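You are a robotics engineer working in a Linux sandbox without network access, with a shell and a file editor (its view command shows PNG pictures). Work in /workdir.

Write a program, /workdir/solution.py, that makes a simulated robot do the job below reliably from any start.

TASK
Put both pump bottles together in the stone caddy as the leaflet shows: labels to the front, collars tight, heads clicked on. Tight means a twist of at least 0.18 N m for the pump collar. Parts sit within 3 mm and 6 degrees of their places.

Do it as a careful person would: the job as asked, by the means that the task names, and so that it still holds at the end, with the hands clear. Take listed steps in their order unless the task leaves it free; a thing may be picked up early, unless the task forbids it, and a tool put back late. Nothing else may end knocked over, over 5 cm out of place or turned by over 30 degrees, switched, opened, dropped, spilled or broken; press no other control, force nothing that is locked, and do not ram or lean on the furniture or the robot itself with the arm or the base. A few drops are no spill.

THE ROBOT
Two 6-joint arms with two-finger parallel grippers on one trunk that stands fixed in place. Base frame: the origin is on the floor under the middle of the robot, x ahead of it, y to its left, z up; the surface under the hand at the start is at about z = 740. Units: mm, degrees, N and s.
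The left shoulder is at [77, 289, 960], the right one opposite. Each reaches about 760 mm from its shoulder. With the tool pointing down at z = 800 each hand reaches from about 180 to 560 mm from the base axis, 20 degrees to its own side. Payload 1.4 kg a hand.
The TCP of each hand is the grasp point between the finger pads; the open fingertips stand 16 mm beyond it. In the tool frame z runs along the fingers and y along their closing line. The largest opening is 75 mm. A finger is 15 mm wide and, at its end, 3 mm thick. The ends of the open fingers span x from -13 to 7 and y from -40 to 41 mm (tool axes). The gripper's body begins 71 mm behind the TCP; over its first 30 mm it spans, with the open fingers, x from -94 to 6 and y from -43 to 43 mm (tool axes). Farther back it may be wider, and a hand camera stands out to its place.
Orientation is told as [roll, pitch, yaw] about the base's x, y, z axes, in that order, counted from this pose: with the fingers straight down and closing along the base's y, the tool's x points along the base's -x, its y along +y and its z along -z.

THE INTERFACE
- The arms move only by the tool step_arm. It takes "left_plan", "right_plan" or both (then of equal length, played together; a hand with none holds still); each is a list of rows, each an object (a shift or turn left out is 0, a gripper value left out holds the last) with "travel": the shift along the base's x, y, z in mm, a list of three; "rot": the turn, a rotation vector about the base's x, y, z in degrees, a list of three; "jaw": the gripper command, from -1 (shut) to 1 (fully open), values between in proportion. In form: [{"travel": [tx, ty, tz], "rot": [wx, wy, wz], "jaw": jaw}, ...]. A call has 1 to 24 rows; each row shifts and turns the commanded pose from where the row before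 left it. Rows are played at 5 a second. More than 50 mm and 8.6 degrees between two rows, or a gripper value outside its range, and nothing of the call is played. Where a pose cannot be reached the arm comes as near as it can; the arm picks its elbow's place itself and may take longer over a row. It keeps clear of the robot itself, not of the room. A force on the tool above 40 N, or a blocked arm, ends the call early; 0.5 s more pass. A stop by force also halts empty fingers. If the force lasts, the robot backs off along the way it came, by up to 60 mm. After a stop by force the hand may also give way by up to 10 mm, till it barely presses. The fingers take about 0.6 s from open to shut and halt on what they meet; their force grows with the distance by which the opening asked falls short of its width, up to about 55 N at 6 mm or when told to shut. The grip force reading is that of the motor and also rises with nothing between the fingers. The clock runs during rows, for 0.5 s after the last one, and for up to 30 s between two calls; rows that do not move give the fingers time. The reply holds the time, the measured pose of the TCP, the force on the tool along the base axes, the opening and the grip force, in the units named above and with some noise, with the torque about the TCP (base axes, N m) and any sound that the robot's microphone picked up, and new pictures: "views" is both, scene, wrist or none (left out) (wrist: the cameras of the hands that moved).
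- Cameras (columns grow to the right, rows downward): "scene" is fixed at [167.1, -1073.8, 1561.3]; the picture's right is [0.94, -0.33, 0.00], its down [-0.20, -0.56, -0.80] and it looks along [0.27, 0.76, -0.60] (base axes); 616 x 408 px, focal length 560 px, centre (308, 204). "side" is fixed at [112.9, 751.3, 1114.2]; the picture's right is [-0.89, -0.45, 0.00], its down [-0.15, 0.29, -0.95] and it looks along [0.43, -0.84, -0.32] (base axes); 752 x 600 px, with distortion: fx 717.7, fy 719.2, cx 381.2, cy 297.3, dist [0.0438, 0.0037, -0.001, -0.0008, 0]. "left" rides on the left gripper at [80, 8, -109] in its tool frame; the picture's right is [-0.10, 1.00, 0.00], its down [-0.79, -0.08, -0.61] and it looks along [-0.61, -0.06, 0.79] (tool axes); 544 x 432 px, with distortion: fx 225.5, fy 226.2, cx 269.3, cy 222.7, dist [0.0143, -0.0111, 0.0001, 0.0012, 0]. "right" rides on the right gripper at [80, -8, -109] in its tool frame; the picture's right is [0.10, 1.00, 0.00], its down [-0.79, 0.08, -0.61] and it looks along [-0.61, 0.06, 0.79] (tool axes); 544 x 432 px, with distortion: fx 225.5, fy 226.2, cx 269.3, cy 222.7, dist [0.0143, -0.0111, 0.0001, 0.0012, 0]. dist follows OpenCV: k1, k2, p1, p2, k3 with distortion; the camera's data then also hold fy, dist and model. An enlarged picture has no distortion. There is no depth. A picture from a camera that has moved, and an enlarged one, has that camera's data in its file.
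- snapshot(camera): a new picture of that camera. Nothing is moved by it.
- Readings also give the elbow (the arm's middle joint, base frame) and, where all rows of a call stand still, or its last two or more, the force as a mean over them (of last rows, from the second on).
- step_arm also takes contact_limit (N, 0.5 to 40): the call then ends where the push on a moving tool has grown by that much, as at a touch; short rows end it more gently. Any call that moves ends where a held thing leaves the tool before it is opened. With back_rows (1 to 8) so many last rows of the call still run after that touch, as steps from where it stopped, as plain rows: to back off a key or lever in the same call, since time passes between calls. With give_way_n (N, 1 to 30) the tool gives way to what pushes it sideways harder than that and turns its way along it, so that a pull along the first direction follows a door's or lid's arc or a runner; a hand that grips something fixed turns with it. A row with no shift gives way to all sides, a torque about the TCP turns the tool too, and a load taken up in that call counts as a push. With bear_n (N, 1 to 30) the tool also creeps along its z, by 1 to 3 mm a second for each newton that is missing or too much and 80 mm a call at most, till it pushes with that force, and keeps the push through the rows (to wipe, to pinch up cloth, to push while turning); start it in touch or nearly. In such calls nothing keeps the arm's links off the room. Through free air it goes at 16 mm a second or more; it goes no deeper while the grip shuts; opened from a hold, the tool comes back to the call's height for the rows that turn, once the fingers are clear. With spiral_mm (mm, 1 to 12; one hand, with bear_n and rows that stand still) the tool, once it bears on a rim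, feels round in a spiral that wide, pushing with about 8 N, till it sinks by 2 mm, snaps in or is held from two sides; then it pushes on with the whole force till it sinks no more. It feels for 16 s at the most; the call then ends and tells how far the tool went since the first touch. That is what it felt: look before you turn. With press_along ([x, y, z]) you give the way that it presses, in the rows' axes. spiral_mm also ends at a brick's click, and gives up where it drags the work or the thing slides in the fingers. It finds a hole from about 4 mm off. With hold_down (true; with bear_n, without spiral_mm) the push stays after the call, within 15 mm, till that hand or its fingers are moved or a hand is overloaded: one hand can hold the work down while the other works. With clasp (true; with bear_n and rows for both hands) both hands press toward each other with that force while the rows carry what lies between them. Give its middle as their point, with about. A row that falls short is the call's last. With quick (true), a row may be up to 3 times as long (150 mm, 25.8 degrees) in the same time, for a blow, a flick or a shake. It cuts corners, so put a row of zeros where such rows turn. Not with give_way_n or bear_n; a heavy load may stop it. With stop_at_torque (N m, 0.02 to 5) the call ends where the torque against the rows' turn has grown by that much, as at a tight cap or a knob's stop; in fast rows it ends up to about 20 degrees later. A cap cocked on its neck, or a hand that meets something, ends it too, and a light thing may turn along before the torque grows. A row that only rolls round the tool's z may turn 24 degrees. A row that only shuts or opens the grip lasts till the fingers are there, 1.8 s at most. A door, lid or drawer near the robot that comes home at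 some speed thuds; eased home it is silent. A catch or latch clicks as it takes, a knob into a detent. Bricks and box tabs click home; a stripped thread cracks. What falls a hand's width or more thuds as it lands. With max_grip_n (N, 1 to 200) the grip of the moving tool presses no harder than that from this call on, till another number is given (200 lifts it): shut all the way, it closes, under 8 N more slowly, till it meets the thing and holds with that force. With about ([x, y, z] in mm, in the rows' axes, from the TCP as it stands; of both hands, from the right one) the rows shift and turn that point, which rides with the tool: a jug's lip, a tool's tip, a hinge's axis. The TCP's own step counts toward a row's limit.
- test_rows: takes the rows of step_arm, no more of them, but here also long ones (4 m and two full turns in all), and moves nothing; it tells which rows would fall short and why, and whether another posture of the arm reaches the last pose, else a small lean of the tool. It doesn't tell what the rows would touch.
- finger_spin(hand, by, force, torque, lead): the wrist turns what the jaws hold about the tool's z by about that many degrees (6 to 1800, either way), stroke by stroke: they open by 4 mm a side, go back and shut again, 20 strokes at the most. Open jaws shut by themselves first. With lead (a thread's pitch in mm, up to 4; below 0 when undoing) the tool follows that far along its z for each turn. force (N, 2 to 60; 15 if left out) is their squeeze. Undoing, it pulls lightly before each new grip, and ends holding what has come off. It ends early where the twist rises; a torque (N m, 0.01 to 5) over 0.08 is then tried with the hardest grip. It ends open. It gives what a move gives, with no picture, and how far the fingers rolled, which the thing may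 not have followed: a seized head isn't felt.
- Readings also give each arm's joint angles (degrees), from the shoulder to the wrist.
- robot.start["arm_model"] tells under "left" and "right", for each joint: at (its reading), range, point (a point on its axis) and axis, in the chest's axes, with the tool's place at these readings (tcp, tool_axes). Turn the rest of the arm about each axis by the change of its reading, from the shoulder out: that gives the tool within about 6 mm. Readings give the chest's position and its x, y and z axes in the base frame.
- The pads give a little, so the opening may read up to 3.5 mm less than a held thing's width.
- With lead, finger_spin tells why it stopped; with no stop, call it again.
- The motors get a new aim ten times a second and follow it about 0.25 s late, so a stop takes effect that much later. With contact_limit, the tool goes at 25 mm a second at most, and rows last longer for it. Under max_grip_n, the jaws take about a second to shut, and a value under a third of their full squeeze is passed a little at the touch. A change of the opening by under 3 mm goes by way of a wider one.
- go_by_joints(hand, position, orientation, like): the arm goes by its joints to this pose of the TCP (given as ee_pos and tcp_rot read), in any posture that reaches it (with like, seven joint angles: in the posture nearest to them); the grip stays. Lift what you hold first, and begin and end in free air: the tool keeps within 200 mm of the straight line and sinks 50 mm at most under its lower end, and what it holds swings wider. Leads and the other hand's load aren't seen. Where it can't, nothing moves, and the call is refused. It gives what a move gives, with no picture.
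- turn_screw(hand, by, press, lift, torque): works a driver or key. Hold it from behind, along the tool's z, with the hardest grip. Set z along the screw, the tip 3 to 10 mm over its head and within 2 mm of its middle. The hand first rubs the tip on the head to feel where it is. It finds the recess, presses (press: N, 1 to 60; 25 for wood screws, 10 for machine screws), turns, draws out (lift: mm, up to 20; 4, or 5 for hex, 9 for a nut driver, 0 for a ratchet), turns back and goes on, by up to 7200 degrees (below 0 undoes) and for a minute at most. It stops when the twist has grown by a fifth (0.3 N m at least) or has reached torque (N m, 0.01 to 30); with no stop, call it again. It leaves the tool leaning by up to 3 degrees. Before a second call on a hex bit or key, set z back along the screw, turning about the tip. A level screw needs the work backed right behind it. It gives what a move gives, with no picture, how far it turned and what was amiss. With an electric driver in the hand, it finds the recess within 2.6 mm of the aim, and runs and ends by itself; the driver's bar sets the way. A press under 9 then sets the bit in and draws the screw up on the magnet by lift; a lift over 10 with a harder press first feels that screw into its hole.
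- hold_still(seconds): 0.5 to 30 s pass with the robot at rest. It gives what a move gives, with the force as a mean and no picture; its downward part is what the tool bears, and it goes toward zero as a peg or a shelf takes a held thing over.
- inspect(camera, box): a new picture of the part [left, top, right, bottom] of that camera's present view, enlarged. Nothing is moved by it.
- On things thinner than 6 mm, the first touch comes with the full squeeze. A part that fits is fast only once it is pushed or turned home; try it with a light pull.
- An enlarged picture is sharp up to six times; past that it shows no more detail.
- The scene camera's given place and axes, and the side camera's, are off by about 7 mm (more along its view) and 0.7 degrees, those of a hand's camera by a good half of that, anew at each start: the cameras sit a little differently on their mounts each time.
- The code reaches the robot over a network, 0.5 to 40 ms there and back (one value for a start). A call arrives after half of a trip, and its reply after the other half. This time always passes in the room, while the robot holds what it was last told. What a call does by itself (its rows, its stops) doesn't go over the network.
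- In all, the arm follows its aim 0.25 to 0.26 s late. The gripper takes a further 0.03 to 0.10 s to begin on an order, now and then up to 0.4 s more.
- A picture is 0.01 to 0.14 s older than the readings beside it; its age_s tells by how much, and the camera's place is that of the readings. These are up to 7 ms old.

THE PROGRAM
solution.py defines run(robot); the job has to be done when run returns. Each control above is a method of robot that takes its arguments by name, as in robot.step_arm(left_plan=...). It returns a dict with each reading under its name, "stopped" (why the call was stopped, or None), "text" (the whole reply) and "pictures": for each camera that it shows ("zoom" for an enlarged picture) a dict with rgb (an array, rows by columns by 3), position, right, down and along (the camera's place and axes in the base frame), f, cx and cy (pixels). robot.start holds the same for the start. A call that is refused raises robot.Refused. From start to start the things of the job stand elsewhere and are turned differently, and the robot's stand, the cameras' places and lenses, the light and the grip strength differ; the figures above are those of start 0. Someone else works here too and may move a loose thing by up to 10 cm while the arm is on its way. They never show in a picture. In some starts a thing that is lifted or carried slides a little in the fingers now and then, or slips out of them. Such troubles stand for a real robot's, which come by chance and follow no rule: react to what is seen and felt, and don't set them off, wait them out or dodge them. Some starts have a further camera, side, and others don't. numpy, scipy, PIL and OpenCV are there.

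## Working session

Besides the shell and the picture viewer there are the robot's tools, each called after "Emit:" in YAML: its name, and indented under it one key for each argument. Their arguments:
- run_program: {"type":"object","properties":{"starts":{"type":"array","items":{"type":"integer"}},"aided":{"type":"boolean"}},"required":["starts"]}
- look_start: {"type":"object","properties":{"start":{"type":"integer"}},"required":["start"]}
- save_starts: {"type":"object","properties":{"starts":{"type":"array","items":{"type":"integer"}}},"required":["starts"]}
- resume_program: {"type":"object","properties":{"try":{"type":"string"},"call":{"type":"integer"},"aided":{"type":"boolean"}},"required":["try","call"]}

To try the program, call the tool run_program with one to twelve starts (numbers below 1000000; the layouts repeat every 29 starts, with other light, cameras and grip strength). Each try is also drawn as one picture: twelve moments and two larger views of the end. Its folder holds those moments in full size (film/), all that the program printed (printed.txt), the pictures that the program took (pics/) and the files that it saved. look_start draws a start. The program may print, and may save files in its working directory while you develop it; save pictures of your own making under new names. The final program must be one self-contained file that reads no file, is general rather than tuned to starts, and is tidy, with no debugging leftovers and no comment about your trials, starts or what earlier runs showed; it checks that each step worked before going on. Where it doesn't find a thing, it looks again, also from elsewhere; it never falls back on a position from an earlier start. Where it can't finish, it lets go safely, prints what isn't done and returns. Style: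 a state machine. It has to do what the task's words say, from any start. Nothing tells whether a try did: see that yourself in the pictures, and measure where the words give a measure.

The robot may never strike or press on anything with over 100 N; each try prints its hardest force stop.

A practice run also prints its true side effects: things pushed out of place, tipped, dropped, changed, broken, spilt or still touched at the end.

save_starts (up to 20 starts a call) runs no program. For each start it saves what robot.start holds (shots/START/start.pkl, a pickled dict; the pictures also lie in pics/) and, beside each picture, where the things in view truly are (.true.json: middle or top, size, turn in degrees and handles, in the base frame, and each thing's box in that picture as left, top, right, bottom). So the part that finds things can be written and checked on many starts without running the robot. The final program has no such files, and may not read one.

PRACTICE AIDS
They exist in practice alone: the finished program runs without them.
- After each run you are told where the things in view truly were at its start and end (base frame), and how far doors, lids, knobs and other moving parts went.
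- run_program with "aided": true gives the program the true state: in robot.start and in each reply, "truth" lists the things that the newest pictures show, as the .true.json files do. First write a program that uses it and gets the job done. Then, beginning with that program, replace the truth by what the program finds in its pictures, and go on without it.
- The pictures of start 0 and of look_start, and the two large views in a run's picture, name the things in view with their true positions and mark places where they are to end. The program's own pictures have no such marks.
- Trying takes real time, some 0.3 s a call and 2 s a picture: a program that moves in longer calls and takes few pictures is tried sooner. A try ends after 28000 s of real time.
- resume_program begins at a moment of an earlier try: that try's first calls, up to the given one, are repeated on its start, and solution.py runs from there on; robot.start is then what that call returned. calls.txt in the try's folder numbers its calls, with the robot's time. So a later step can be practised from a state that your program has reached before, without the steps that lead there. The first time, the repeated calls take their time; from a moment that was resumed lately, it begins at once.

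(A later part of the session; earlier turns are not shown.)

```bash
cd /workdir; cat src/10_shapes.py src/60_find.py
```

```text
# ---------------------------------------------------------------------------- shapes


class Solid:
    """A convex piece of a thing."""

    def __init__(self, points):
        self.points = np.asarray(points, float)
        hull = ConvexHull(self.points)
        self.planes = hull.equations[np.unique(hull.equations.round(4), axis=0, return_index=True)[1]]
        self.middle = self.points.mean(0)
        self.radius = norm(self.points - self.middle, axis=1).max()
        face, corner = np.nonzero(hull.neighbors > np.arange(hull.nsimplex)[:, None])
        sides = hull.equations[np.c_[face, hull.neighbors[face, corner]]]
        ends = np.c_[hull.simplices[face, (corner + 1) % 3], hull.simplices[face, (corner + 2) % 3]]
        bent = (sides[:, 0, :3] * sides[:, 1, :3]).sum(1) < 0.99999
        self.edges, self.sides = self.points[ends[bent]], sides[bent]

    def hides(self, eye, points, grow):
        """Which points lie in or behind this piece, seen from the eye."""
        rays = points - eye
        result = np.zeros(len(points), bool)
        reach = np.clip(rays @ (self.middle - eye) / (rays * rays).sum(1), 0, 1)
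        near = norm(eye + reach[:, None] * rays - self.middle, axis=1) < self.radius + abs(grow)
        if near.any():
            height = self.planes[:, :3] @ eye + self.planes[:, 3] - grow
            slope = rays[near] @ self.planes[:, :3].T + 1e-12
            crossing = -height / slope
            enter = np.where(slope < 0, crossing, 0).max(1)
            leave = np.where(slope > 0, crossing, 1).min(1)
            result[near] = np.maximum(enter, 0) < np.minimum(leave, 1)
        return result

    def outline(self, eye):
        """The edges of the silhouette, each running so that edge x ray points outwards."""
        edges = self.edges[(self.sides @ np.r_[eye, 1] > 0).sum(1) == 1]
        a, b = edges[:, 0], edges[:, 1]
        inward = (np.cross(b - a, a - eye) * (a - self.middle)).sum(1) < 0
        edges[inward] = edges[inward, ::-1]
        return edges


class Shape:
    """Convex pieces, lines on their faces, and the change of colour that sets the whole off.

    rough is how far the true outline may stray from this one, either how much an edge counts whose
    colours change the other way, and shade the height up to which the outline is lost in its shadow.
    """

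    detail = 2.5  # the longest step by which it may be sought
    tries = 3  # from how many starts it is fitted
    worth = 30  # the number of independent points on its contour
    sure = 0.6  # the part of its outline that has to be found
    phases = (0.0,)

    def __init__(self, pieces, tint, marks=(), rough=0.15, either=0.2, shade=-1.0):
        self.solids = [Solid(piece) for piece in pieces]
        self.tint, self.rough, self.either, self.shade = np.array(tint, np.float32), rough, either, shade
        self.marks = [np.stack([loop, np.roll(loop, 1, 0)], 1) for loop in marks]
        self.points = np.vstack(pieces)
        self.middle = (self.points.min(0) + self.points.max(0)) / 2
        self.radius = norm(self.points - self.middle, axis=1).max()

    def hides(self, eye, points, grow=-0.05):
        return np.any([solid.hides(eye, points, grow) for solid in self.solids], axis=0)

    def contour(self, eye, count):
        """Points spread evenly over the edges that the eye sees, their tangents, and which are outermost."""
        edges = np.vstack([solid.outline(eye) for solid in self.solids] + self.marks)
        a, b = edges[:, 0], edges[:, 1]
        length = norm(unit(a - eye) - unit(b - eye), axis=1) + 1e-12
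        at = (np.arange(count) + 0.5) / count * length.sum()
        edge = np.searchsorted(length.cumsum(), at)
        points = b[edge] + (a - b)[edge] * ((length.cumsum()[edge] - at) / length[edge])[:, None]
        tangents = unit(b - a)[edge]
        beyond = points + 0.8 * unit(np.cross(tangents, points - eye))
        outer = ~self.hides(eye, eye + 3 * (beyond - eye))
        seen = ~self.hides(eye, points) & (outer | bool(self.marks)) & (points[:, 2] > self.shade)
        return points[seen], tangents[seen], outer[seen]


class Coil(Shape):
    """The spring. Its contour is both edges of its wire, which may begin at any phase around the axis."""

    detail, tries, worth, sure, phases = 0.55, 16, 100, 0.74, np.arange(0, 360, 45.0)
    RADIUS, WIRE, TURNS, LENGTH = 7.6, 0.75, 6, 26.0

    def __init__(self):
        super().__init__([lathe((8.3, 0), (8.3, self.LENGTH))], (0, 0, 0), rough=0.1, either=1.0)

    def contour(self, eye, count):
        turns = np.linspace(-1, self.TURNS + 1, count)
        wire = np.c_[self.RADIUS * np.cos(2 * math.pi * turns), self.RADIUS * np.sin(2 * math.pi * turns),
                     np.interp(turns, (0, self.TURNS), (self.WIRE, self.LENGTH - self.WIRE))]
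        tangents = unit(np.gradient(wire, axis=0)) * (-1) ** np.arange(count)[:, None]
        points = wire + self.WIRE * unit(np.cross(tangents, wire - eye))
        along = unit(points - eye) @ (wire - eye).T
        crossed = ((wire - eye) ** 2).sum(1) - along ** 2 < self.WIRE ** 2
        seen = ~(crossed & (abs(turns[:, None] - turns) > 0.1)).any(1)
        return points[seen], tangents[seen], seen[seen]


def ring(radius, z, count=40):
    turn = np.arange(count) * 2 * math.pi / count
    return np.c_[radius * np.cos(turn), radius * np.sin(turn), np.full(count, float(z))]


def lathe(*profile):
    return np.vstack([ring(radius, z) for radius, z in profile])


def oblong(half_x, half_y, corner, z, x=0.0, y=0.0):
    """A level rectangle with rounded corners."""
    points = []
    for quarter, (sx, sy) in enumerate(((1, 1), (-1, 1), (-1, -1), (1, -1))):
        for turn in np.radians([0, 45, 90]) + quarter * math.pi / 2:
            points.append([x + sx * (half_x - corner) + corner * math.cos(turn),
                           y + sy * (half_y - corner) + corner * math.sin(turn), z])
    return np.array(points)


def box(xs, ys, zs):
    return np.array(list(itertools.product(xs, ys, zs)), float)


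def spout(*sections):
    """Upright sections (y, half width, half height, middle height) along the y axis."""
    return np.vstack([oblong(wide, high, 0.55 * high, y, y=z)[:, [0, 2, 1]] for y, wide, high, z in sections])


def bottle_shape(tint):
    body = np.vstack([oblong(25, 25, 6.8, 0), oblong(25, 25, 6.8, 81), ring(16.6, 94.7)])
    return Shape([body, lathe((16.6, 93.7), (17, 99.3), (16.55, 108))], tint, [ring(13.6, 108)], rough=0.25, either=0.5)


def finger_pieces(side, gap):
    """One finger as its own hand's camera sees it, in the tool frame."""
    sections = [box(xs, side * (gap / 2 + np.array(ys)), [z]) for z, xs, ys in (
        (16, (-5, 4), (0, 2.2)), (14, (-7.5, 6), (0, 2.7)), (-11.9, (-31, 6), (0.8, 7)), (-53, (-68, 6), (3, 23.7)))]
    return [np.vstack(sections[:3]), np.vstack(sections[2:])]


DARK = (-0.45, -0.45, -0.1)
POCKET_X = {"amber": -52.0, "green": 52.0}
FINGER_SHAPES = {side: Shape(finger_pieces(side, 0), DARK) for side in (-1, 1)}
GRIPPER_SHAPE = Shape([box((-94, 6), (-60, 60), (-92, -53)), box((-74, -14), (-30, 30), (-190, -90))], DARK)
CAMERA_SHAPE = Shape([box((62, 112), (-32, 32), (-145, -92)), box((-14, 70), (-14, 14), (-134, -106))], DARK)
SHAPES = {
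    "leaflet": Shape([box((-210, 210), (-1, 1), (0, 307)), apply(spin(X, 30), box((-210, 210), (0, 193), (0, 3)))],
                     (0.4, 0.4, 0.4), rough=2.0),
    "caddy": Shape([np.vstack([oblong(100 - bevel, 47.9 - bevel, 2.5, z) for bevel, z in ((0, 0), (0, 30), (1, 31))])], DARK,
                   [oblong(99.5, 47.4, 2.5, 30.6)] + [oblong(28.3, 28.3, 6, 31, x) for x in POCKET_X.values()],
                   rough=0.3, shade=5),
    "stand": Shape([box((-70, 70), (-35, 35), (0, 76))], (0.6, -0.4, -0.8),
                   [ring(13.8, 76) + [x, 0, 0] for x in (-35, 35)], rough=0.5),
    "amber": bottle_shape((0.6, -0.4, -0.6)),
    "green": bottle_shape((-1, 1.2, -0.6)),
    "barrel": Shape([lathe((2.05, 0), (2.85, 0.8), (2.85, 57)), lathe((3.8, 56.2), (13.05, 64.1), (13.05, 95)),
                     lathe((16.2, 94), (16.2, 97)), lathe((13.2, 96), (13.2, 106))], (-1.2, -1.2, 2.8),
                    [ring(10.2, 106), ring(13.2, 106), ring(16.2, 94), ring(16.2, 97)], either=0.8),
    "spring": Coil(),
    "piston": Shape([lathe((9.67, 0), (9.67, 2.2)), lathe((8.8, 1), (8.8, 9)), lathe((8.8, 7), (9.65, 8.5), (9.65, 9.5)),
                     lathe((5.6, 8.5), (5.6, 47), (4.7, 48))], (-0.7, 0, 0.7), [ring(3, 48)]),
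    "collar": Shape([lathe((20.5, 0), (20.7, 18.3), (17.45, 21.5)), lathe((17.07, 20.5), (17.07, 27.2), (14.84, 29.3))],
                    DARK, [ring(6.1, 29.3)], rough=0.2),
    "head": Shape([lathe((10.73, 0), (10.73, 9.4)), lathe((13.67, 8.4), (17, 12.84), (17, 21.5), (14.04, 25)),
                   spout((-12, 10.6, 4.8, 18.6), (-27.8, 7.8, 3.2, 20), (-38, 4.8, 3.25, 18.2))],
                  DARK, [ring(14.04, 25)], rough=0.25),
}

# The ways in which a thing can rest, as the direction in it that then points down. It is laid out in the first.
UPRIGHT, UPSIDE_DOWN, ON_SIDE = (0, 0, -1), (0, 1e-6, 1), (1, 0, 0)
RESTS = {
    "caddy": [UPRIGHT],
    "stand": [UPRIGHT],
    "amber": [UPRIGHT, ON_SIDE],
    "green": [UPRIGHT, ON_SIDE],
    "barrel": [(0, -0.995, -0.105), UPSIDE_DOWN],
    "spring": [UPRIGHT, ON_SIDE],
    "piston": [UPRIGHT, (0.994, 0, 0.107)],
    "collar": [UPRIGHT, ON_SIDE, UPSIDE_DOWN],
    "head": [UPRIGHT, (0.945, -0.326, 0), (-0.945, -0.326, 0), UPSIDE_DOWN],
}
ROLL_STEPS = {"amber": 90, "green": 90, "head": 360}


def resting(kind, attitude, place, level=TABLE):
    """The pose of a thing that rests in this attitude, with its middle over the place."""
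    shape, attitude = SHAPES[kind], pose(attitude)
    return shift(*(place[:2] - apply(attitude, shape.middle)[:2]), level - apply(attitude, shape.points)[:, 2].min()) @ attitude


# For keeping clear, a thing is a few blocks with rounded corners along its own z axis.
Block = namedtuple("Block", "half_x half_y corner foot top y", defaults=[0.0])


def post(radius, foot, top):
    return Block(radius, radius, radius, foot, top)


def block_distance(points, block):
    dx = abs(points[..., 0]) - block.half_x + block.corner
    dy = abs(points[..., 1] - block.y) - block.half_y + block.corner
    flat = np.hypot(np.maximum(dx, 0), np.maximum(dy, 0)) + np.minimum(np.maximum(dx, dy), 0) - block.corner
    high = abs(points[..., 2] - (block.foot + block.top) / 2) - (block.top - block.foot) / 2
    return np.hypot(np.maximum(flat, 0), np.maximum(high, 0)) + np.minimum(np.maximum(flat, high), 0)


BOTTLE_BLOCKS = [Block(25, 25, 7, 0, 88), post(17, 88, 108)]
BLOCKS = {
    "leaflet": [Block(214, 4, 0, 0, 310)],
    "caddy": [Block(100, 48, 2, 0, 31)],
    "stand": [Block(70, 35, 0, 0, 76)],
    "amber": BOTTLE_BLOCKS,
    "green": BOTTLE_BLOCKS,
    "barrel": [post(3, 0, 60), post(16.2, 94, 97), post(13.2, 60, 106)],
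    "spring": [post(8.4, 0, 26)],
    "piston": [post(9.7, 0, 10), post(5.6, 10, 48)],
    "collar": [post(20.7, 0, 29.3)],
    "head": [post(17, 0, 25), Block(8, 13, 4, 14, 24, -25)],
}


# ---------------------------------------------------------------------------- searching

WORK_AREA = np.array([[245.0, -740.0], [900.0, 450.0]])
LEAFLET_PLACES = box(range(560, 900, 6), range(-420, 320, 6), [TABLE])
LEAFLET_ATTITUDES = spin(Z, np.arange(-112, -67, 2.0)) @ spin(X, -30)

# The tone of each kind, and the range of its lightness against the table.
LOOKS = {
    "caddy": ("grey", -1.5, -0.25), "stand": ("warm", -2, 0.2), "amber": ("warm", -2, 0.2), "green": ("green", -2.5, 0),
    "barrel": ("grey", -0.35, 1), "spring": ("grey", -0.9, -0.1), "piston": ("blue", -2, 0.2),
    "collar": ("grey", -3, -0.7), "head": ("grey", -3, -0.7),
}
Guess = namedtuple("Guess", "value kind placed")


def patch(xs, ys, zs):
    """A grid of points, half a millimetre apart, on a face."""
    axes = [np.arange(low, high + 0.1, 0.5) for low, high in (xs, ys, zs)]
    return np.stack(np.meshgrid(*axes, indexing="ij"), -1).squeeze()


# Where a thing is lettered, the normal of that face, and the turns after which its outline is the same.
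Lettering = namedtuple("Lettering", "points normal turns")
LETTERING = {"caddy": Lettering(patch((-80, 80), (-41, -33), (31, 31)), UP, (0, 180)),
             **dict.fromkeys(BOTTLES, Lettering(patch((-12, 12), (-25, -25), (46, 71)), (0, -1, 0), (0, 90, 180, 270)))}


class Finder:
    """Finds things by their colour against the table, and tells them apart by their outline."""

    def __init__(self, eyes):
        self.eyes, self.rig, self.scene, self.belief = eyes, eyes.rig, eyes.scene, eyes.belief
        self.leaflet = self.scene.enlist("leaflet")
        self.leaflet_votes = np.zeros((len(LEAFLET_ATTITUDES), len(LEAFLET_PLACES)))

    def scan(self, wide):
        """Checks the known things in a wide picture, and looks closely at whatever else is on the table."""
        camera = wide.camera
        ground = wide.on_level(np.indices(wide.smooth.shape[:2]).T.swapaxes(0, 1)[..., ::-1], TABLE + 10)
        scales = wide.f / apply(inv(camera.pose), ground)[..., 2].clip(40)
        area = ((ground[..., :2] > WORK_AREA[0]) & (ground[..., :2] < WORK_AREA[1])).all(-1)
        table = area & ~self.cover(wide, self.scene.known())
        if table.sum() < 2000:
            return
        tones, light = wide.tones(table)
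        coloured = np.any(list(tones.values()), axis=0)
        tones["grey"] |= ~coloured & (morph(light, cv2.MORPH_BLACKHAT, 20 * np.median(scales[table])) > 0.2)
        for tone in ("warm", "green", "blue"):
            rim = morph(tones[tone], cv2.MORPH_DILATE, 7) & tones["grey"]
            tones[tone], tones["grey"] = tones[tone] | rim, tones["grey"] & ~rim
        bare = area & ~morph(coloured | tones["grey"], cv2.MORPH_DILATE, 3) & (light > -0.5)
        unchecked = [thing for thing in self.scene.known(*LOOKS) if thing.parent is None]
        for _ in range(30):
            for thing in [thing for thing in unchecked if self.eyes.doubt(camera, thing) < 5]:
                unchecked.remove(thing)
                self.check(wide, tones, thing)
            cover = self.cover(wide, [thing for thing in self.scene.known() if thing not in unchecked])
            blobs = [(size, tone, blob) for tone, mask in tones.items()
                     for size, blob in self.blobs(mask & area, bare, cover, scales)]
            if not blobs:
                break
            _, tone, blob = max(blobs, key=lambda each: each[0])
            picture = self.rig.picture(camera, ground[blob], 18)
            guesses = self.guesses(picture, wide, tone, blob, bare & table, cover) if picture else []
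            if not any(self.adopt(picture, guess, unchecked) for guess in guesses[:2]):
                area &= ~blob
        self.scene.anchor()

    def cover(self, picture, things):
        """The part of the picture that the arms and these things fill."""
        mask = np.zeros(picture.smooth.shape[:2], np.uint8)
        for thing in things:
            mask |= picture.silhouette(thing.shape, thing.pose, 4 + 3 * thing.shape.rough)
        for arm in self.scene.arms:
            own = picture.camera is arm.camera
            for shape, placed in arm.outlines():
                mask |= picture.silhouette(shape, placed, 3 if own else 15)
            for *centre, radius in [] if own else place_balls(inv(picture.camera.pose), arm.balls(arm.joints, arm.gap)):
                if centre[2] > 60:
                    cv2.circle(mask, picture.pixels(np.array(centre)).astype(int).tolist(),
                               int((radius + 10) * picture.f / centre[2]), 1, -1)
        return mask > 0

    @staticmethod
    def blobs(mask, table, cover, scales):
        """The patches of the mask that have the bulk of a thing and table around them, with their area."""
        _, labels = cv2.connectedComponents(morph(mask & ~cover, cv2.MORPH_CLOSE, 3).astype(np.uint8))
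        sizes = np.bincount(labels.ravel(), (scales ** -2.0).ravel())
        thick = cv2.distanceTransform((labels > 0).astype(np.uint8), cv2.DIST_L2, 3) > np.maximum(4.5 * scales, 1.5)
        for label in np.unique(labels[thick]):
            blob = labels == label
            around = morph(blob, cv2.MORPH_DILATE, 9) & ~morph(blob, cv2.MORPH_DILATE, 5)
            if sizes[label] < 45000 and (around & table & ~cover).sum() > 0.15 * around.sum() + 0.35 * (around & ~cover).sum():
                yield sizes[label], blob

    def guesses(self, picture, wide, tone, blob, bare, cover):
        """What the patch may be and how it would lie, the best guess first."""
        middle = np.argwhere(blob).mean(0)[::-1]
        scale = picture.scale_at(wide.on_level(middle, TABLE + 20))
        factor = min(1.0, 1 / scale)
        small = picture.reduced(factor)
        near, bare, cover = (small.adopt(wide, mask) for mask in (blob, bare, cover))
        if not bare.any():
            return []
        tones, light = small.tones(bare)
        unsure = cover | np.any([mask for name, mask in tones.items() if name != tone], axis=0)
        found = []
        for kind, (own_tone, darkest, lightest) in LOOKS.items():
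            shape = SHAPES[kind]
            if own_tone != tone:
                continue
            mask = picture.coils(scale).reduced(factor).smooth > 0.5 if kind == "spring" else tones[tone]
            mask = morph(mask, cv2.MORPH_CLOSE, 4)
            evidence = np.where(unsure | (mask & ~morph(near, cv2.MORPH_DILATE, 16)), -0.15, 2.0 * mask - 1)
            options = []
            for down in RESTS[kind] if self.scene.lost(kind) else RESTS[kind][:1]:
                for turn in range(0, 360, 10):
                    attitude = spin(Z, turn) @ pose(swing(down, -UP))
                    value, placed = self.match(small, evidence, kind, attitude, wide, middle)
                    options.append(Guess(value * (1 if down is RESTS[kind][0] else 0.97), kind, placed))
            best = max(options, key=lambda guess: guess.value)
            inside = small.silhouette(shape, best.placed)
            shown = inside & ~unsure
            if best.value > 0.4 * inside.sum() > 0 and mask[shown].mean() > 0.65 and darkest < np.median(light[shown]) < lightest:
                found.append(best)
        return sorted(found, key=lambda guess: -guess.value)

    @staticmethod
    def match(picture, evidence, kind, attitude, wide, pixel):
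        """Slides a thing over the table, from the ray through a pixel of the wide picture, to the most evidence."""
        shape = SHAPES[kind]
        height = apply(resting(kind, attitude, np.zeros(2)), shape.middle)[2]
        middle = wide.on_level(pixel, height)
        inside = picture.silhouette(shape, resting(kind, attitude, middle))
        outside = morph(inside, cv2.MORPH_DILATE, 7)
        left, top, width, high = cv2.boundingRect(outside.astype(np.uint8))
        if not width:
            return 0.0, resting(kind, attitude, middle)
        template = (1.5 * inside - 0.5 * outside)[top:top + high, left:left + width]
        values = cv2.matchTemplate(evidence.astype(np.float32), template.astype(np.float32), cv2.TM_CCORR)
        _, value, _, corner = cv2.minMaxLoc(values)
        return value, resting(kind, attitude, picture.on_level(picture.project(middle) + corner - (left, top), height))

    def adopt(self, picture, guess, unchecked):
        """Takes a guess for true if its edges bear it out: as a known thing seen anew, a lost one, or a new one."""
        camera, shape = picture.camera, SHAPES[guess.kind]
        middle = apply(guess.placed, shape.middle)
        carry = carried(inv(shift(*middle)) @ guess.placed)
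        slack = math.sqrt(np.trace(self.belief.spread(None, camera)[3:, 3:]))
        spread = carry @ variances((2, 2, 2, slack, slack, 5)) @ carry.T
        along = carry[:, :3] @ (middle - camera.pose[:3, 3]) * (0.01 + 0.015 * slack)
        placed = inv(camera.pose) @ guess.placed
        fit = Fit(picture, shape, placed, spread + np.outer(along, along),
                  self.scene.occlusion(camera, guess.kind, middle, unchecked)).best()
        if fit.match < 0.65 or fit.share < 0.45:
            return False
        twins = [thing for thing in unchecked if thing.kind == guess.kind
                 and norm(thing.middle - middle) < 10 + 4 * self.eyes.doubt(camera, thing)]
        thing = min(twins or self.scene.lost(guess.kind) or [self.scene.enlist(guess.kind)],
                    key=lambda each: norm(each.middle - middle))
        placed = placed @ screw(fit.step)
        if twins:
            unchecked.remove(thing)
            turn = heading((inv(camera.pose @ placed) @ thing.pose)[:3, X])
            placed = placed @ spin(Z, turn)
        else:
            thing.put(None, resting(guess.kind, spin(Z, rotvec(camera.pose @ placed @ inv(guess.placed))[2]) @ guess.placed,
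                                    middle), (40, 40, 0.3, 0.3, 0.3, 8))
            thing.trust, thing.fronts = 0, list(LETTERING[guess.kind].turns) if guess.kind in LETTERING else [0]
        self.belief.expect(camera, thing, placed, (1.5, 1.5, 0.03 * norm(placed[:3, 3]), 90, 90, 90),
                           pose(swing(UP, inv(placed)[:3, 3] - shape.middle), shape.middle))
        thing.trust = min(thing.trust + 1, FULL_TRUST)
        if self.eyes.sight(picture, thing):
            self.read_front(picture, thing)
        return True

    def check(self, wide, tones, thing):
        """Looks closely at a thing unless it is well known and its colour still shows where it should."""
        shown = wide.silhouette(thing.shape, thing.pose) & ~self.cover(wide, set(self.scene.known()) - {thing})
        if shown.sum() < 25:
            return
        if thing.trust >= FULL_TRUST and len(thing.fronts) == 1 and tones[LOOKS[thing.kind][0]][shown].mean() > 0.5:
            return
        picture = self.eyes.close_up(wide.camera, [thing], 0.4)
        seen = picture and self.eyes.sight(picture, thing)
        if seen:
            thing.trust = min(thing.trust + 1, FULL_TRUST)
            self.read_front(picture, thing)
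        elif seen is False:
            thing.trust -= 1 if tones[LOOKS[thing.kind][0]][shown].mean() > 0.15 else FULL_TRUST

    def read_front(self, picture, thing):
        """Narrows down which side of the thing is lettered, and turns its frame to match."""
        for turn in list(thing.fronts):
            if len(thing.fronts) == 1:
                break
            share = self.letters(picture, thing, turn)
            if share > 0.16:
                thing.fronts = [turn]
            elif share < 0.04 and thing.kind in BOTTLES:
                thing.fronts.remove(turn)
        if len(thing.fronts) == 1:
            thing.turn_frame(thing.fronts.pop())
            thing.fronts = [0]

    def letters(self, picture, thing, turn=0):
        """The share of light strokes where the letters would be after this turn; not a number if that is hidden."""
        lettering = LETTERING[thing.kind]
        placed = inv(picture.camera.pose) @ thing.pose @ spin(Z, turn)
        local = apply(placed, lettering.points)
        pixels, few = picture.pixels(local), local[::8, ::8].reshape(-1, 3)
        hidden = self.scene.occlusion(picture.camera, thing.kind, thing.middle, [thing])
        if angle(-few.mean(0), placed[:3, :3] @ lettering.normal) > 75 or picture.scale_at(thing.middle) < 1.2 \
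                or not picture.holds(pixels).all() or hidden(few).mean() > 0.1:
            return math.nan
        return (morph(np.log(picture.sample(pixels).mean(2) + BLACK_LEVEL), cv2.MORPH_TOPHAT, 11) > 0.12).mean()

    def place_leaflet(self, wide):
        """Votes for the places where the leaflet's outline would have edges on it and print within."""
        steps = np.linspace(0.03, 0.97, 16)
        sides = [(np.c_[420 * steps - 210, 0 * steps, 0 * steps + z], (0, 0, way)) for z, way in ((9, -1), (307, 1))]
        sides += [(np.c_[0 * steps + 210 * way, 0 * steps, 307 * steps], (way, 0, 0)) for way in (-1, 1)]
        inner, outer = (np.vstack([points + step * np.array(way) for points, way in sides]) for step in (-7, 7))
        face = box(range(-180, 181, 45), [0], range(40, 281, 40))
        light = np.log(wide.smooth[..., 2] + BLACK_LEVEL)
        printed = cv2.blur((morph(light, cv2.MORPH_BLACKHAT, 7) > 0.15).astype(np.float32), (15, 15))
        shown = 1 - self.cover(wide, self.scene.known(*LOOKS)).astype(np.float32)
        layers = wide.showing(cv2.merge([morph(light, cv2.MORPH_CLOSE, 3), np.minimum(10 * printed, 1), shown]))
        for attitude, votes in zip(LEAFLET_ATTITUDES, self.leaflet_votes):
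            pixels = [wide.project(LEAFLET_PLACES[:, None] + apply(attitude, points)) for points in (inner, outer, face)]
            within, without, sheet = (layers.sample(each) * wide.holds(each)[..., None] for each in pixels)
            step = (within - without)[..., 0]
            edges = np.clip(np.maximum(step, -0.3 * step) / 0.15, 0, 1) * within[..., 2] * without[..., 2]
            votes += (edges.mean(1) * (sheet[..., 1] * sheet[..., 2]).mean(1)) ** 2
        turn, place = np.unravel_index(self.leaflet_votes.argmax(), self.leaflet_votes.shape)
        self.leaflet.local, self.leaflet.trust = shift(*LEAFLET_PLACES[place]) @ LEAFLET_ATTITUDES[turn], FULL_TRUST
```

```bash
cd /workdir; cat dev/ld.py dev/state.py; cat dev/B; ls dev; W=200 dev/L 029_start20 'fit head' | tail -50
```

```text
from dev.lib import *
import dev.lib as _l, pickle as _pickle
_l._pickle=_pickle
class Spy: pass
_l.Spy=Spy
exec(open('/workdir/dev/state.py').read(),_l.__dict__)
def load(p): return _l.load_state('/workdir/runs/'+p)
import glob as _glob
@functools.lru_cache
def _picmap(run):
    ns=[int(l.split()[0]) for l in open(f'/workdir/runs/{run}/calls.txt') if 'inspect' in l or 'snapshot' in l]
    fs=sorted((f for f in _glob.glob(f'/workdir/runs/{run}/pics/*.png') if '/000_' not in f),key=lambda f:int(f.split('/')[-1].split('_')[0]))
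    return {n:f[:-4] for n,f in zip(ns,fs)}
def picfile(run,n): return _picmap(run).get(n)
def _names():
    g=globals();d={k:v for k,v in g.items() if isinstance(v,type) and v.__module__==Belief.__module__}
    d.update({'shape:'+k:v for k,v in SHAPES.items()});return d
def dump_state(obj,path):
    ids={id(v):k for k,v in _names().items()}
    class P(_pickle.Pickler):
        def persistent_id(s,o):
            if isinstance(o,Spy): return 'robot'
            if isinstance(o,dict) and 'pictures' in o: return 'reply'
            return ids.get(id(o))
    P(open(path,'wb')).dump(obj)
def load_state(path,robot=None):
    d=_names();d['robot']=robot;d['reply']=robot and robot.start
    class U(_pickle.Unpickler):
        def persistent_load(s,k): return d[k]
    return U(open(path,'rb')).load()
def resume(path,robot):
    job=load_state('/workdir/runs/'+path,Spy(robot))
    if 'left_ee_pos' in robot.start:
        for a in job.scene.arms: a.follow(a.reading(robot.start));a.aim=a.joints;a.gap=robot.start[a.name+'_finger_gap']
    return job
def truths(*words):
    return ' '.join(f"{t['name'].split()[-1]} {[int(v) for v in t['centre']]} z{[int(v) for v in t.get('foot_top_z',[])]} y{t['yaw']:.0f} t{t.get('tilt')};" for t in DEV.last.get('truth',[]) if any(w in t['name'] for w in words) and (t['centre'][2]>780 or 'caddy' in t['name']))
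#!/bin/bash
cd /workdir; python dev/build.py dev/wrap.py dev/state.py dev/trace.py "$@"
B
L
R
aid.py
build.py
errs.py
fake.py
layouts.py
ld.py
lg.py
lib.py
lint.py
mon.sh
mont.py
ov.sh
params.json
params.py
shapefit.py
springs.py
state.py
sub.py
t.py
t1.py
top.py
trace.py
truecam.py
truecam2.py
wrap.py
```

```bash
cd /workdir; cat src/40_belief.py
```

```text
# ---------------------------------------------------------------------------- belief

WOBBLE = np.array([0.8, 0.8, 0.8, 0.25, 0.25, 0.25])
WOBBLE_RANGE = 50.0


def variances(spread):
    return np.diag(np.square(np.asarray(spread, float)))


class Belief:
    """An error-state Kalman filter over a tree of frames."""

    def __init__(self):
        self.frames, self.covariance = [], np.zeros((0, 0))

    def enrol(self, frame, spread):
        first = len(self.covariance)
        self.frames.append(frame)
        self.covariance = np.pad(self.covariance, (0, 6))
        self.covariance[first:, first:] = variances(spread)
        return slice(first, first + 6)

    def between(self, origin, frame):
        """The pose of a frame seen from another (None is the room), and its slopes by the state."""
        if origin is None:
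            return frame.pose, frame.slopes()
        placed = inv(origin.pose) @ frame.pose
        return placed, frame.slopes() - carried(placed) @ origin.slopes()

    def spread(self, origin, frame):
        slopes = self.between(origin, frame)[1]
        return slopes @ self.covariance @ slopes.T

    def absorb(self, origin, frame, step, information, floor):
        """Takes in a best estimate of the pose between two frames, made with a prior widened by the floor."""
        placed, slopes = self.between(origin, frame)
        shared = self.covariance @ slopes.T
        spread = slopes @ shared
        loose = inv(spread + floor)
        aim = placed @ screw(spread @ loose @ step)
        for _ in range(3):
            change = shared @ loose @ step
            for other in self.frames:
                other.nudge(change[other.block])
            step = unscrew(inv(frame.pose) @ origin.pose @ aim)
        self.covariance -= shared @ information @ inv(np.eye(6) + (spread + floor) @ information) @ shared.T
        self.covariance = (self.covariance + self.covariance.T) / 2

    def expect(self, origin, frame, placed, spread, pivot=np.eye(4)):
        """Takes in that a frame must have about this pose in another, with a spread at the pivot in it."""
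        floor = 1e-4 * np.eye(6)
        information = carried(pivot).T @ inv(variances(spread)) @ carried(pivot)
        miss = unscrew(inv(frame.pose) @ origin.pose @ placed)
        step = np.linalg.solve(information + inv(self.spread(origin, frame) + floor), information @ miss)
        self.absorb(origin, frame, step, information, floor)


class Frame:
    """A pose in a parent frame (None is the room) that is known within some spread."""

    def __init__(self, belief, parent, local, spread):
        self.belief, self.parent, self.local = belief, parent, local
        self.block = belief.enrol(self, spread)

    @property
    def pose(self):
        return self.parent.pose @ self.local if self.parent else self.local

    def own_slopes(self):
        return np.eye(6)

    def slopes(self):
        """The step of this frame, in its own axes, per unit of each state."""
        slopes = np.zeros((6, len(self.belief.covariance)))
        slopes[:, self.block] = self.own_slopes()
        return slopes + carried(self.local) @ self.parent.slopes() if self.parent else slopes

    def nudge(self, step):
        self.local = self.local @ screw(step)

    def loosen(self, spread, axes=None):
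        """Adds doubt, in the frame's own axes or along and about those of the given pose."""
        carry = np.eye(6) if axes is None else carried(inv(axes) @ self.pose)
        self.belief.covariance[self.block, self.block] += carry @ variances(spread) @ carry.T

    def fade(self, keep):
        self.belief.covariance[self.block] *= keep
        self.belief.covariance[:, self.block] *= keep

    def attach(self, parent):
        """From now on the frame rides on this parent, from where it is."""
        self.local, slopes = self.belief.between(parent, self)
        self.parent = parent
        covariance = self.belief.covariance
        covariance[self.block] = slopes @ covariance
        covariance[:, self.block] = covariance @ slopes.T

    def rides_on(self, other):
        return self is other or bool(self.parent and self.parent.rides_on(other))


class Linkage(Frame):
    """The chain of joints from shoulder to tool; its states are the errors of the joint readings."""

    def __init__(self, belief, parent, joints):
        self.joints, self.offsets = joints, np.zeros(6)
        super().__init__(belief, parent, forward(joints), (0.8, 0.8, 1.2, 2.2, 2.2, 2.2))

    def own_slopes(self):
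        steps = inv(self.local) @ forward(self.joints + self.offsets + 0.1 * np.eye(6))
        return 10 * np.c_[steps[:, :3, 3], rotvec(steps)].T

    def nudge(self, step):
        self.offsets = self.offsets + step
        self.bend(self.joints)

    def bend(self, joints):
        self.joints, self.local = joints, forward(joints + self.offsets)


class Camera(Frame):
    def __init__(self, belief, parent, local, spread, name, data):
        super().__init__(belief, parent, local, spread)
        self.name, self.f, self.centre = name, data["f"], np.array([data["cx"], data["cy"]])
        self.size = np.array(np.shape(data["rgb"])[1::-1])


class Arm:
    """An arm as its motors read it, and where its tool and its camera are believed to be."""

    def __init__(self, belief, name, start):
        self.name, self.gap, self.held, self.squeezing = name, start[name + "_finger_gap"], None, False
        self.shoulder = shift(*SHOULDER[name])
        self.rest = np.array([10.0 * SIDE[name], -20, 115, 75, 0, 0])
        read, picture = self.reading(start), start["pictures"][name]
        self.mount = inv(read) @ camera_pose(picture)
        self.base = Frame(belief, None, self.shoulder, (6, 6, 6, 0.8, 0.8, 0.8))
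        self.linkage = Linkage(belief, self.base, inverse(inv(self.shoulder) @ read))
        self.wobble = Frame(belief, self.linkage, np.eye(4), WOBBLE)
        self.tool = Frame(belief, self.wobble, np.eye(4), (2, 2, 2, 0.6, 0.6, 0.6))
        self.camera = Camera(belief, self.tool, self.mount, (3.5, 3.5, 4.5, 0.35, 0.35, 0.35), name, picture)
        self.aim = self.joints

    @property
    def joints(self):
        return self.linkage.joints

    def reading(self, reply):
        turn = Rotation.from_euler("xyz", reply[self.name + "_tcp_rot"], degrees=True).as_matrix()
        return pose(turn, reply[self.name + "_ee_pos"]) @ TOOL_DOWN

    def follow(self, read):
        """Takes a new reading of the tool; what was learnt about the old posture alone fades."""
        joints = inverse(inv(self.shoulder) @ read)
        keep = math.exp(-norm(joints - self.joints) / WOBBLE_RANGE)
        self.linkage.bend(joints)
        self.wobble.local = screw(keep * unscrew(self.wobble.local))
        self.wobble.fade(keep)
        self.wobble.loosen(WOBBLE * math.sqrt(1 - keep * keep))

    def tool_at(self, joints):
        return self.base.pose @ forward(joints + self.linkage.offsets) @ (self.wobble.local @ self.tool.local)

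    def joints_for(self, tools):
        return inverse(inv(self.base.pose) @ tools @ inv(self.wobble.local @ self.tool.local)) - self.linkage.offsets

    def leeway(self, joints):
        """Degrees left to the nearest joint limit; a nearly straight elbow counts by the reach that is left.

        A wrist that is bent more than it reads meets its stop early, the more so the straighter the elbow.
        """
        bend = np.maximum(joints[..., 2] - FOREARM_BEND, 1)
        wrist = WRIST_STOP - joints[..., 3] - self.linkage.offsets[3] * (0.5 + 32 / bend)
        return np.min([np.minimum(joints - LOWEST, HIGHEST - joints).min(-1), wrist, 0.0196 * bend ** 2 - 1], axis=0)

    def lag(self):
        """How far the tool is from where it is aimed."""
        return norm((forward(self.joints) - forward(self.aim))[:3, 3])

    def outlines(self):
        """The shapes of the hand with their poses."""
        tool = self.tool.pose
        return [(GRIPPER_SHAPE, tool)] + [(shape, tool @ shift(y=side * self.gap / 2)) for side, shape in FINGER_SHAPES.items()]

    def link_balls(self, joints):
        chain = links(joints + self.linkage.offsets)
        return np.concatenate([place_balls(self.base.pose @ link, balls) for link, balls in zip(chain, LINK_BALLS)], -2)

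    def balls(self, joints, gap, cargo=None):
        balls = hand_balls(round(gap))
        if cargo:
            balls = np.vstack([balls, place_balls(cargo.local, cargo.balls)])
        return np.concatenate([place_balls(self.tool_at(joints), balls), self.link_balls(joints)], -2)


class Thing(Frame):
    """A thing of the job. Its origin is at its foot, z is its axis and -y its front.

    trust counts the looks that found it against those that did not. fronts are the turns about its axis
    at which its lettered side may yet be.
    """

    def __init__(self, belief, kind):
        super().__init__(belief, None, np.eye(4), np.zeros(6))
        self.kind, self.shape, self.blocks = kind, SHAPES[kind], BLOCKS[kind]
        self.trust, self.fronts = 0, [0]
        balls = []
        for block in self.blocks:
            half = min(block.half_x, block.half_y)
            radius = block.corner + math.hypot(half - block.corner, block.half_y - block.corner)
            levels = np.linspace(block.foot, block.top, 3 + int((block.top - block.foot) / max(radius, 10)))
            balls += [(x, block.y, z, radius) for z in levels[1:-1] for x in {half - block.half_x, block.half_x - half}]
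        self.balls = np.array(balls)

    @property
    def middle(self):
        return apply(self.pose, self.shape.middle)

    def put(self, parent, local, spread):
        """Forgets where the thing was. The spread is along and about the room's axes, at its middle."""
        self.parent, self.local = parent, local
        self.fade(0)
        self.unsettle(spread)

    def settled(self):
        """The way of resting that is nearest to the present attitude, and the attitude that goes with it."""
        rolls = spin(Z, np.arange(0, 360, ROLL_STEPS.get(self.kind, 1)))
        downs = apply(pose(self.pose) @ rolls, unit(RESTS[self.kind]))
        roll, way = np.unravel_index(downs[..., 2].argmin(), downs.shape[:2])
        return RESTS[self.kind][way], pose(swing(downs[roll, way], -UP) @ self.pose[:3, :3])

    def turn_frame(self, degrees):
        """Turns the frame about the axis without moving the thing."""
        carry, covariance = carried(spin(Z, degrees)), self.belief.covariance
        self.local = self.local @ spin(Z, degrees)
        covariance[self.block] = carry @ covariance[self.block]
        covariance[:, self.block] = covariance[:, self.block] @ carry.T

    def unsettle(self, spread):
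        self.loosen(spread, shift(*self.middle))
```

```bash
cd /workdir; cat dev/trace.py | head -80; cat dev/L dev/R; grep -n "head" runs/029_start20/log.txt | cut -c1-190 | head -90
```

```text
def _traced(name):
    f=getattr(Job,name)
    def g(self,*a):
        if name!='take_stock': log('==',name)
        if name in('choose','insert','tighten','recover','press','grasp'): _os.makedirs('st',exist_ok=True);dump_state(self,f'st/{DEV.calls}_{name}.pkl')
        try: r=f(self,*a)
        except Exception as e: log('SETBACK',name,str(e)[:200]);raise
        if r and r.__name__ in('approach',) or name=='carry' and r.__name__=='carry':
            m=self.move
            if m.goal is not None: log('MOVE',m.thing.kind,self.side,m.arm.name,'hold',HOLDS[m.thing.kind].index(m.hold),'cost',m.cost,'final',m.final,'lean',angle(m.grip[:3,2],-UP)*np.sign(-m.grip[2,0]),'from',m.thing.middle.round(),'to',m.goal[:2,3].round(),'pick',m.arm.joints_for(m.thing.pose@m.grip).round())
        if name in('confirm','tighten'): t=self.stacks[self.side][-1];log('SEAT',t.kind,unscrew(t.local),'tilt',angle(t.local[:3,2],UP),t in self.fast)
        if name in('survey','search','recover') and not self.views: log('KNOWN',dict(self.scene.missing()),*[f'{t.kind[:3]}{t.middle[:2].astype(int)}t{t.trust}'+('?' if len(t.fronts)>1 else '') for t in self.scene.known() if not t.parent])
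        return r
    g.__name__=name;setattr(Job,name,g)
for _n in 'begin take_stock peer survey search choose approach grasp carry set_down insert press confirm tighten recover review finish'.split(): _traced(_n)
_guesses=Finder.guesses
def _g(self,picture,wide,tone,blob,*a):
    r=_guesses(self,picture,wide,tone,blob,*a);log('  blob',wide.camera.name,tone,wide.on_level(np.argwhere(blob).mean(0)[::-1],750)[:2].round(),blob.sum(),[(x.kind,int(x.value),int(angle(x.placed[:3,2],UP))) for x in r]);return r
Finder.guesses=_g
_sight=Eyes.sight
def _s(self,picture,thing):
    r=_sight(self,picture,thing)
    if r and thing.kind in BOTTLES and thing.parent in self.scene.pockets.values():
        v=Finder.letters(self,picture,thing)
        if v==v: log('  LETTERS',thing.kind,picture.camera.name,v)
    return r
Eyes.sight=_s
def run(robot):
    import traceback
    job=Job(Spy(robot))
    try: job.run()
    except Exception: log(traceback.format_exc());print(traceback.format_exc()[-300:])
#!/bin/bash
# L run_start [regex] : compact log
sed -E 's/(left|right) joints allow a turn about the tool.s z of: \[[^]]*\]//; s/ +/ /g' /workdir/runs/$1/log.txt | grep -E "${2:-.}" | cut -c1-${W:-210}
#!/bin/bash
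# R run_start from to [regex]
W=${W:-200} /workdir/dev/L $1 "${4:-.}" | awk -v a=$2 -v b=$3 '{n=substr($1,2)+0; if (n>=a && n<=b) print}'
10:[7 t3 c6]   blob scene grey [ 436. -215.] 1434 [('head', 1199, 0)]
23:[14 t3 c8]   blob side grey [ 425. -158.] 8989 [('caddy', 14841, 0), ('collar', 1459, 0), ('head', 1121, 0), ('spring', 161, 0)]
35:[19 t3 c9]   blob side grey [ 259. -136.] 3245 [('collar', 1039, 0), ('head', 923, 0)]
39:[21 t3 c10]   blob side grey [335.  72.] 927 [('collar', 1516, 0), ('head', 972, 0)]
45:[23 t3 c11]   blob side grey [445. 286.] 361 [('head', 1090, 0)]
46:[23 t3 c11]   fit 15 side head m0.98 s1.00 x0 step [-0.5 -0.2 -0.1 -0.1 -0.   0.8] scale 2.9
47:[23 t3 c11]        head at [439.1 281.  752.5] tilt 0.1 yaw -124.5
48:[24 t3 c11]   blob side grey [509. 149.] 372 [('head', 863, 0)]
49:[24 t3 c11]   fit 16 side head m0.95 s1.00 x0 step [ 0.3  1.8 -0.6 -0.1  0.  -0.1] scale 3.2
50:[24 t3 c11]        head at [506.6 139.9 752.5] tilt 0.0 yaw -1.3
51:[25 t3 c12]   blob side grey [335. 141.] 247 [('collar', 705, 0), ('head', 671, 0)]
76:[38 t18 c14]   fit 26 left head m0.96 s1.00 x2 step [-1.9 -1.1 -1.  -0.1 -0.   0.3] scale 3.0
77:[38 t18 c14]        head at [440.8 283.6 752.3] tilt 0.1 yaw -124.5
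78:[39 t18 c14]   fit 27 left head m0.65 s1.00 x2 step [ 0.8  1.4 -1.3 -0.1  0.1  0.1] scale 2.4
79:[39 t18 c14]        head at [508.6 142.1 752.2] tilt 0.1 yaw -1.3
100:[51 t25 c18]   fit 36 left head m0.93 s1.00 x0 step [-0.3 -0.1 -0.2  0.   0.   0.2] scale 3.8
101:[51 t25 c18]        head at [442.1 282.1 752.4] tilt 0.1 yaw -124.4
102:[52 t25 c18]   fit 37 left head m0.58 s1.00 x0 step [ 0.3 -0.1 -0.5  0.   0.2 -0.1] scale 3.0
116:[60 t32 c22]   fit 42 right head m0.74 s0.95 x1 step [-2.1  1.1 -0.4 -0.1  0.2  0.3] scale 2.0
117:[60 t32 c22]        head at [509.6 139.9 752.2] tilt 0.1 yaw -1.4
744:[318 t355 c81]   blob side grey [ 262. -131.] 3302 [('collar', 1011, 0), ('head', 914, 0)]
768:[335 t364 c83]   blob side grey [ 262. -130.] 3304 [('collar', 1017, 0), ('head', 910, 0)]
861:[379 t405 c88]   blob side grey [432.  99.] 396 [('collar', 1215, 0), ('head', 947, 0)]
1194:[557 t702 c99] MOVE head green right hold 0 cost 0.46 final True lean 48.0 from [509. 140. 752.] to [ 470. -184.] pick [ 39.  72.  51.  18. -27. -26.]
1197:[559 t706 c99]   fit 411 right head m0.82 s1.00 x1 step [ 1.2 -0.1 -0.2  0.  -0.1 -0.9] scale 8.0
1198:[559 t706 c99]        head at [509.9 140.2 752.1] tilt 0.1 yaw -2.2
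1201:[562 t708 c100]   fit 412 right head m0.90 s1.00 x0 step [-0.   0.1  0.1  0.1 -0.1 -0.2] scale 9.8
1202:[562 t708 c100]        head at [509.8 140.2 752.1] tilt 0.1 yaw -2.3
1207:[566 t711 c100]   fit 413 right head m0.92 s0.76 x0 step [ 0.8  0.9  0.3  0.5 -0.3  0.8] scale 9.3
1208:[566 t711 c100]        head at [510.1 141.3 790.2] tilt 0.2 yaw -1.5
1211:[568 t716 c100]   fit 414 right head m0.95 s0.77 x0 step [ 0.1  0.5 -0.1  0.  -0.  -0.1] scale 9.4
1212:[568 t716 c100]        head at [ 471.  -196.1  936. ] tilt 0.2 yaw 0.2
1218:[570 t716 c100]   fit 417 right head m0.95 s0.77 x0 step [ 0.1  0.4 -0.1 -0.   0.   0. ] scale 5.3
1219:[570 t716 c100]        head at [ 469.  -193.8  932.5] tilt 0.3 yaw -0.7
1228:[575 t720 c100]   fit 421 right head m0.94 s0.76 x0 step [ 0.   0.2 -0.  -0.   0.   0.1] scale 6.3
1229:[575 t720 c100]        head at [ 469.7 -193.7  924.9] tilt 0.5 yaw -0.6
1235:[576 t720 c100]   fit 425 scene head m0.10 s0.08 x0 step [ 0.   0.1 -0.  -0.  -0.  -0. ] scale 2.8
1253:[589 t733 c101]   fit 430 right head m0.79 s1.00 x4 step [-0.2 -0.4  0.5  1.3 -0.5 -4.4] scale 7.0
1254:[589 t733 c101]   fit 431 scene head m0.67 s0.69 x1 step [-0.9 -0.3 -0.2  0.7 -0.4 -0.1] scale 2.8
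1255:[589 t733 c101]   fit 432 side head m0.00 s0.00 x0 step [0. 0. 0. 0. 0. 0.] scale 4.8
1256:[589 t733 c101]   fit 433 right head m0.79 s1.00 x4 step [-0.2 -0.4  0.5  1.3 -0.5 -4.4] scale 7.0
1257:[589 t733 c101]   fit 434 scene head m0.67 s0.69 x1 step [-0.9 -0.3 -0.2  0.7 -0.4 -0.1] scale 2.8
1258:[589 t733 c101]   fit 435 side head m0.00 s0.00 x0 step [0. 0. 0. 0. 0. 0.] scale 4.8
1259:[589 t733 c101]   fit 436 right head m0.80 s1.00 x8 step [-0.3 -0.8 -3.1 -0.4 -0.2 -4. ] scale 7.0
1260:[589 t733 c101]   fit 437 scene head m0.64 s0.68 x10 step [-1.8 -1.6 -2.7  0.6 -0.5  0.2] scale 2.8
1261:[589 t733 c101]   fit 438 side head m0.00 s0.00 x0 step [0. 0. 0. 0. 0. 0.] scale 4.8
1262:[589 t733 c101]   fit 439 right head m0.40 s1.00 x11 step [0.6 0.5 4.4 1.9 0.3 2.3] scale 7.0
1263:[589 t733 c102]   fit 440 scene head m0.20 s0.66 x3 step [-0.8 -0.3 -2.  -0.1 -0.   0.8] scale 2.8
1264:[589 t733 c102]   fit 441 side head m0.00 s0.00 x0 step [0. 0. 0. 0. 0. 0.] scale 4.8
1265:[589 t733 c102]   fit 442 right head m0.44 s1.00 x2 step [-0.1 -0.2  0.9 -0.3  0.2  3.4] scale 7.1
1266:[589 t733 c102]   fit 443 scene head m0.15 s0.59 x2 step [-1.  -0.8 -1.5 -0.2 -0.1  1.1] scale 2.8
1267:[589 t733 c102]   fit 444 side head m0.00 s0.00 x0 step [0. 0. 0. 0. 0. 0.] scale 4.8
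1268:[589 t733 c102]   fit 445 right head m0.79 s1.00 x4 step [-0.2 -0.4  0.5  1.3 -0.5 -4.4] scale 7.0
1269:[589 t733 c102]   fit 446 scene head m0.67 s0.69 x1 step [-0.9 -0.3 -0.2  0.7 -0.4 -0.1] scale 2.8
1270:[589 t733 c102]   fit 447 side head m0.00 s0.00 x0 step [0. 0. 0. 0. 0. 0.] scale 4.8
1271:[589 t733 c102]   fit 448 right head m0.79 s1.00 x4 step [-0.2 -0.4  0.5  1.3 -0.5 -4.4] scale 7.0
1272:[589 t733 c102]        head at [ 470.4 -194.2  905.6] tilt 1.2 yaw -4.9
1273:[589 t733 c102]   fit 449 scene head m0.67 s0.63 x2 step [-0.6  0.5 -1.1  0.  -0.1  0.2] scale 2.8
1274:[589 t733 c102]        head at [ 469.8 -194.1  905.1] tilt 1.2 yaw -4.8
1275:[589 t733 c102]   fit 450 side head m0.00 s0.00 x0 step [0. 0. 0. 0. 0. 0.] scale 4.8
1276:[589 t733 c102] SEAT head [ -0.1   0.3 144.4   1.1  -0.4  -4.2] tilt 1.22 False
1278:[589 t733 c102] MOVE head green right hold 0 cost 0.17 final True lean 30.0 from [ 470. -194.  905.] to [ 470. -184.] pick [  9.  29.  83.  58. -30. -67.]
1281:[591 t736 c102]   fit 451 right head m0.87 s0.79 x0 step [-0.7 -0.4 -0.1  0.2 -0.  -0.1] scale 8.5
1282:[591 t736 c102]        head at [ 469.2 -194.4  905.1] tilt 1.3 yaw -4.8
1285:[594 t738 c103]   fit 452 right head m0.83 s0.88 x1 step [ 0.7 -0.5 -0.   0.2 -0.1 -0.7] scale 9.2
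1286:[594 t738 c103]        head at [ 469.5 -194.7  905.1] tilt 1.4 yaw -5.4
1290:[597 t740 c103]   fit 453 right head m0.75 s0.68 x0 step [ 0.3 -0.1  0.3  0.6 -0.2  0.4] scale 8.4
1291:[597 t740 c103]        head at [ 469.9 -194.4  905.7] tilt 2.0 yaw -5.0
1301:[604 t745 c103]   fit 457 right head m0.89 s0.79 x1 step [-0.9 -0.1  0.3  1.2 -0.4  0.6] scale 5.9
1302:[604 t745 c103]   fit 458 scene head m0.73 s0.91 x1 step [-0.4 -0.2 -0.6  0.7 -0.2  0. ] scale 2.8
1303:[604 t745 c103]   fit 459 side head m0.90 s1.00 x1 step [-0.7  0.2  0.2  0.7 -0.1 -0. ] scale 4.8
1304:[604 t745 c103]   fit 460 right head m0.89 s0.79 x1 step [-0.9 -0.1  0.3  1.2 -0.4  0.6] scale 5.9
1305:[604 t745 c103]        head at [ 470.2 -194.4  905.6] tilt 1.1 yaw -0.7
1306:[604 t745 c103]   fit 461 scene head m0.71 s0.91 x1 step [ 0.3  0.2 -1.1  0.1  0.1  0.1] scale 2.8
1307:[604 t745 c103]        head at [ 470.1 -194.7  905.1] tilt 1.2 yaw -0.7
1308:[604 t745 c103]   fit 462 side head m0.89 s1.00 x1 step [-0.1  0.3  0.4  0.3  0.   0. ] scale 4.8
1309:[604 t745 c103]        head at [ 469.9 -194.8  905.5] tilt 1.4 yaw -0.6
1310:[604 t745 c103] SEAT head [ -0.6  -0.1 144.8   1.3  -0.2   0. ] tilt 1.3 True
1312:[604 t745 c104] MOVE head amber left hold 0 cost 1.68 final False lean 42.0 from [442. 282. 752.] to [364.  -9.] pick [  3.  30. 131. -14.  24.  31.]
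1316:[607 t752 c104]   fit 463 left head m0.98 s1.00 x1 step [-0.3 -0.9 -0.7  0.1  0.  -0.4] scale 7.0
1317:[607 t752 c104]        head at [441.8 282.3 752.3] tilt 0.1 yaw -124.7
1320:[610 t754 c104]   fit 464 left head m0.97 s1.00 x2 step [-0.9 -0.2 -0.3  0.3 -0.   0.1] scale 10.0
1321:[610 t754 c104]        head at [441.8 282.8 752.3] tilt 0.1 yaw -124.6
1326:[614 t758 c105]   fit 465 left head m0.96 s0.77 x0 step [-0.6  1.   0.5  0.7  0.2  0.6] scale 9.0
1327:[614 t758 c105]        head at [442.1 282.2 792.5] tilt 0.5 yaw -124.2
1330:[616 t760 c105]   fit 466 left head m0.95 s0.66 x0 step [-0.   0.4 -0.1  0.   0.   0.1] scale 9.2
1331:[616 t760 c105]        head at [355.2  -1.9 793.6] tilt 0.6 yaw -123.7
1335:[619 t763 c105]   fit 467 left head m0.93 s0.59 x0 step [-0.   0.1 -0.1  0.   0.1  0.1] scale 9.9
1336:[619 t763 c105]        head at [355.5  -2.4 759.5] tilt 0.2 yaw -124.2
1340:[623 t766 c105]   fit 468 left head m0.98 s1.00 x1 step [-0.7 -1.3 -0.8  0.1 -0.  -0.2] scale 6.4
```

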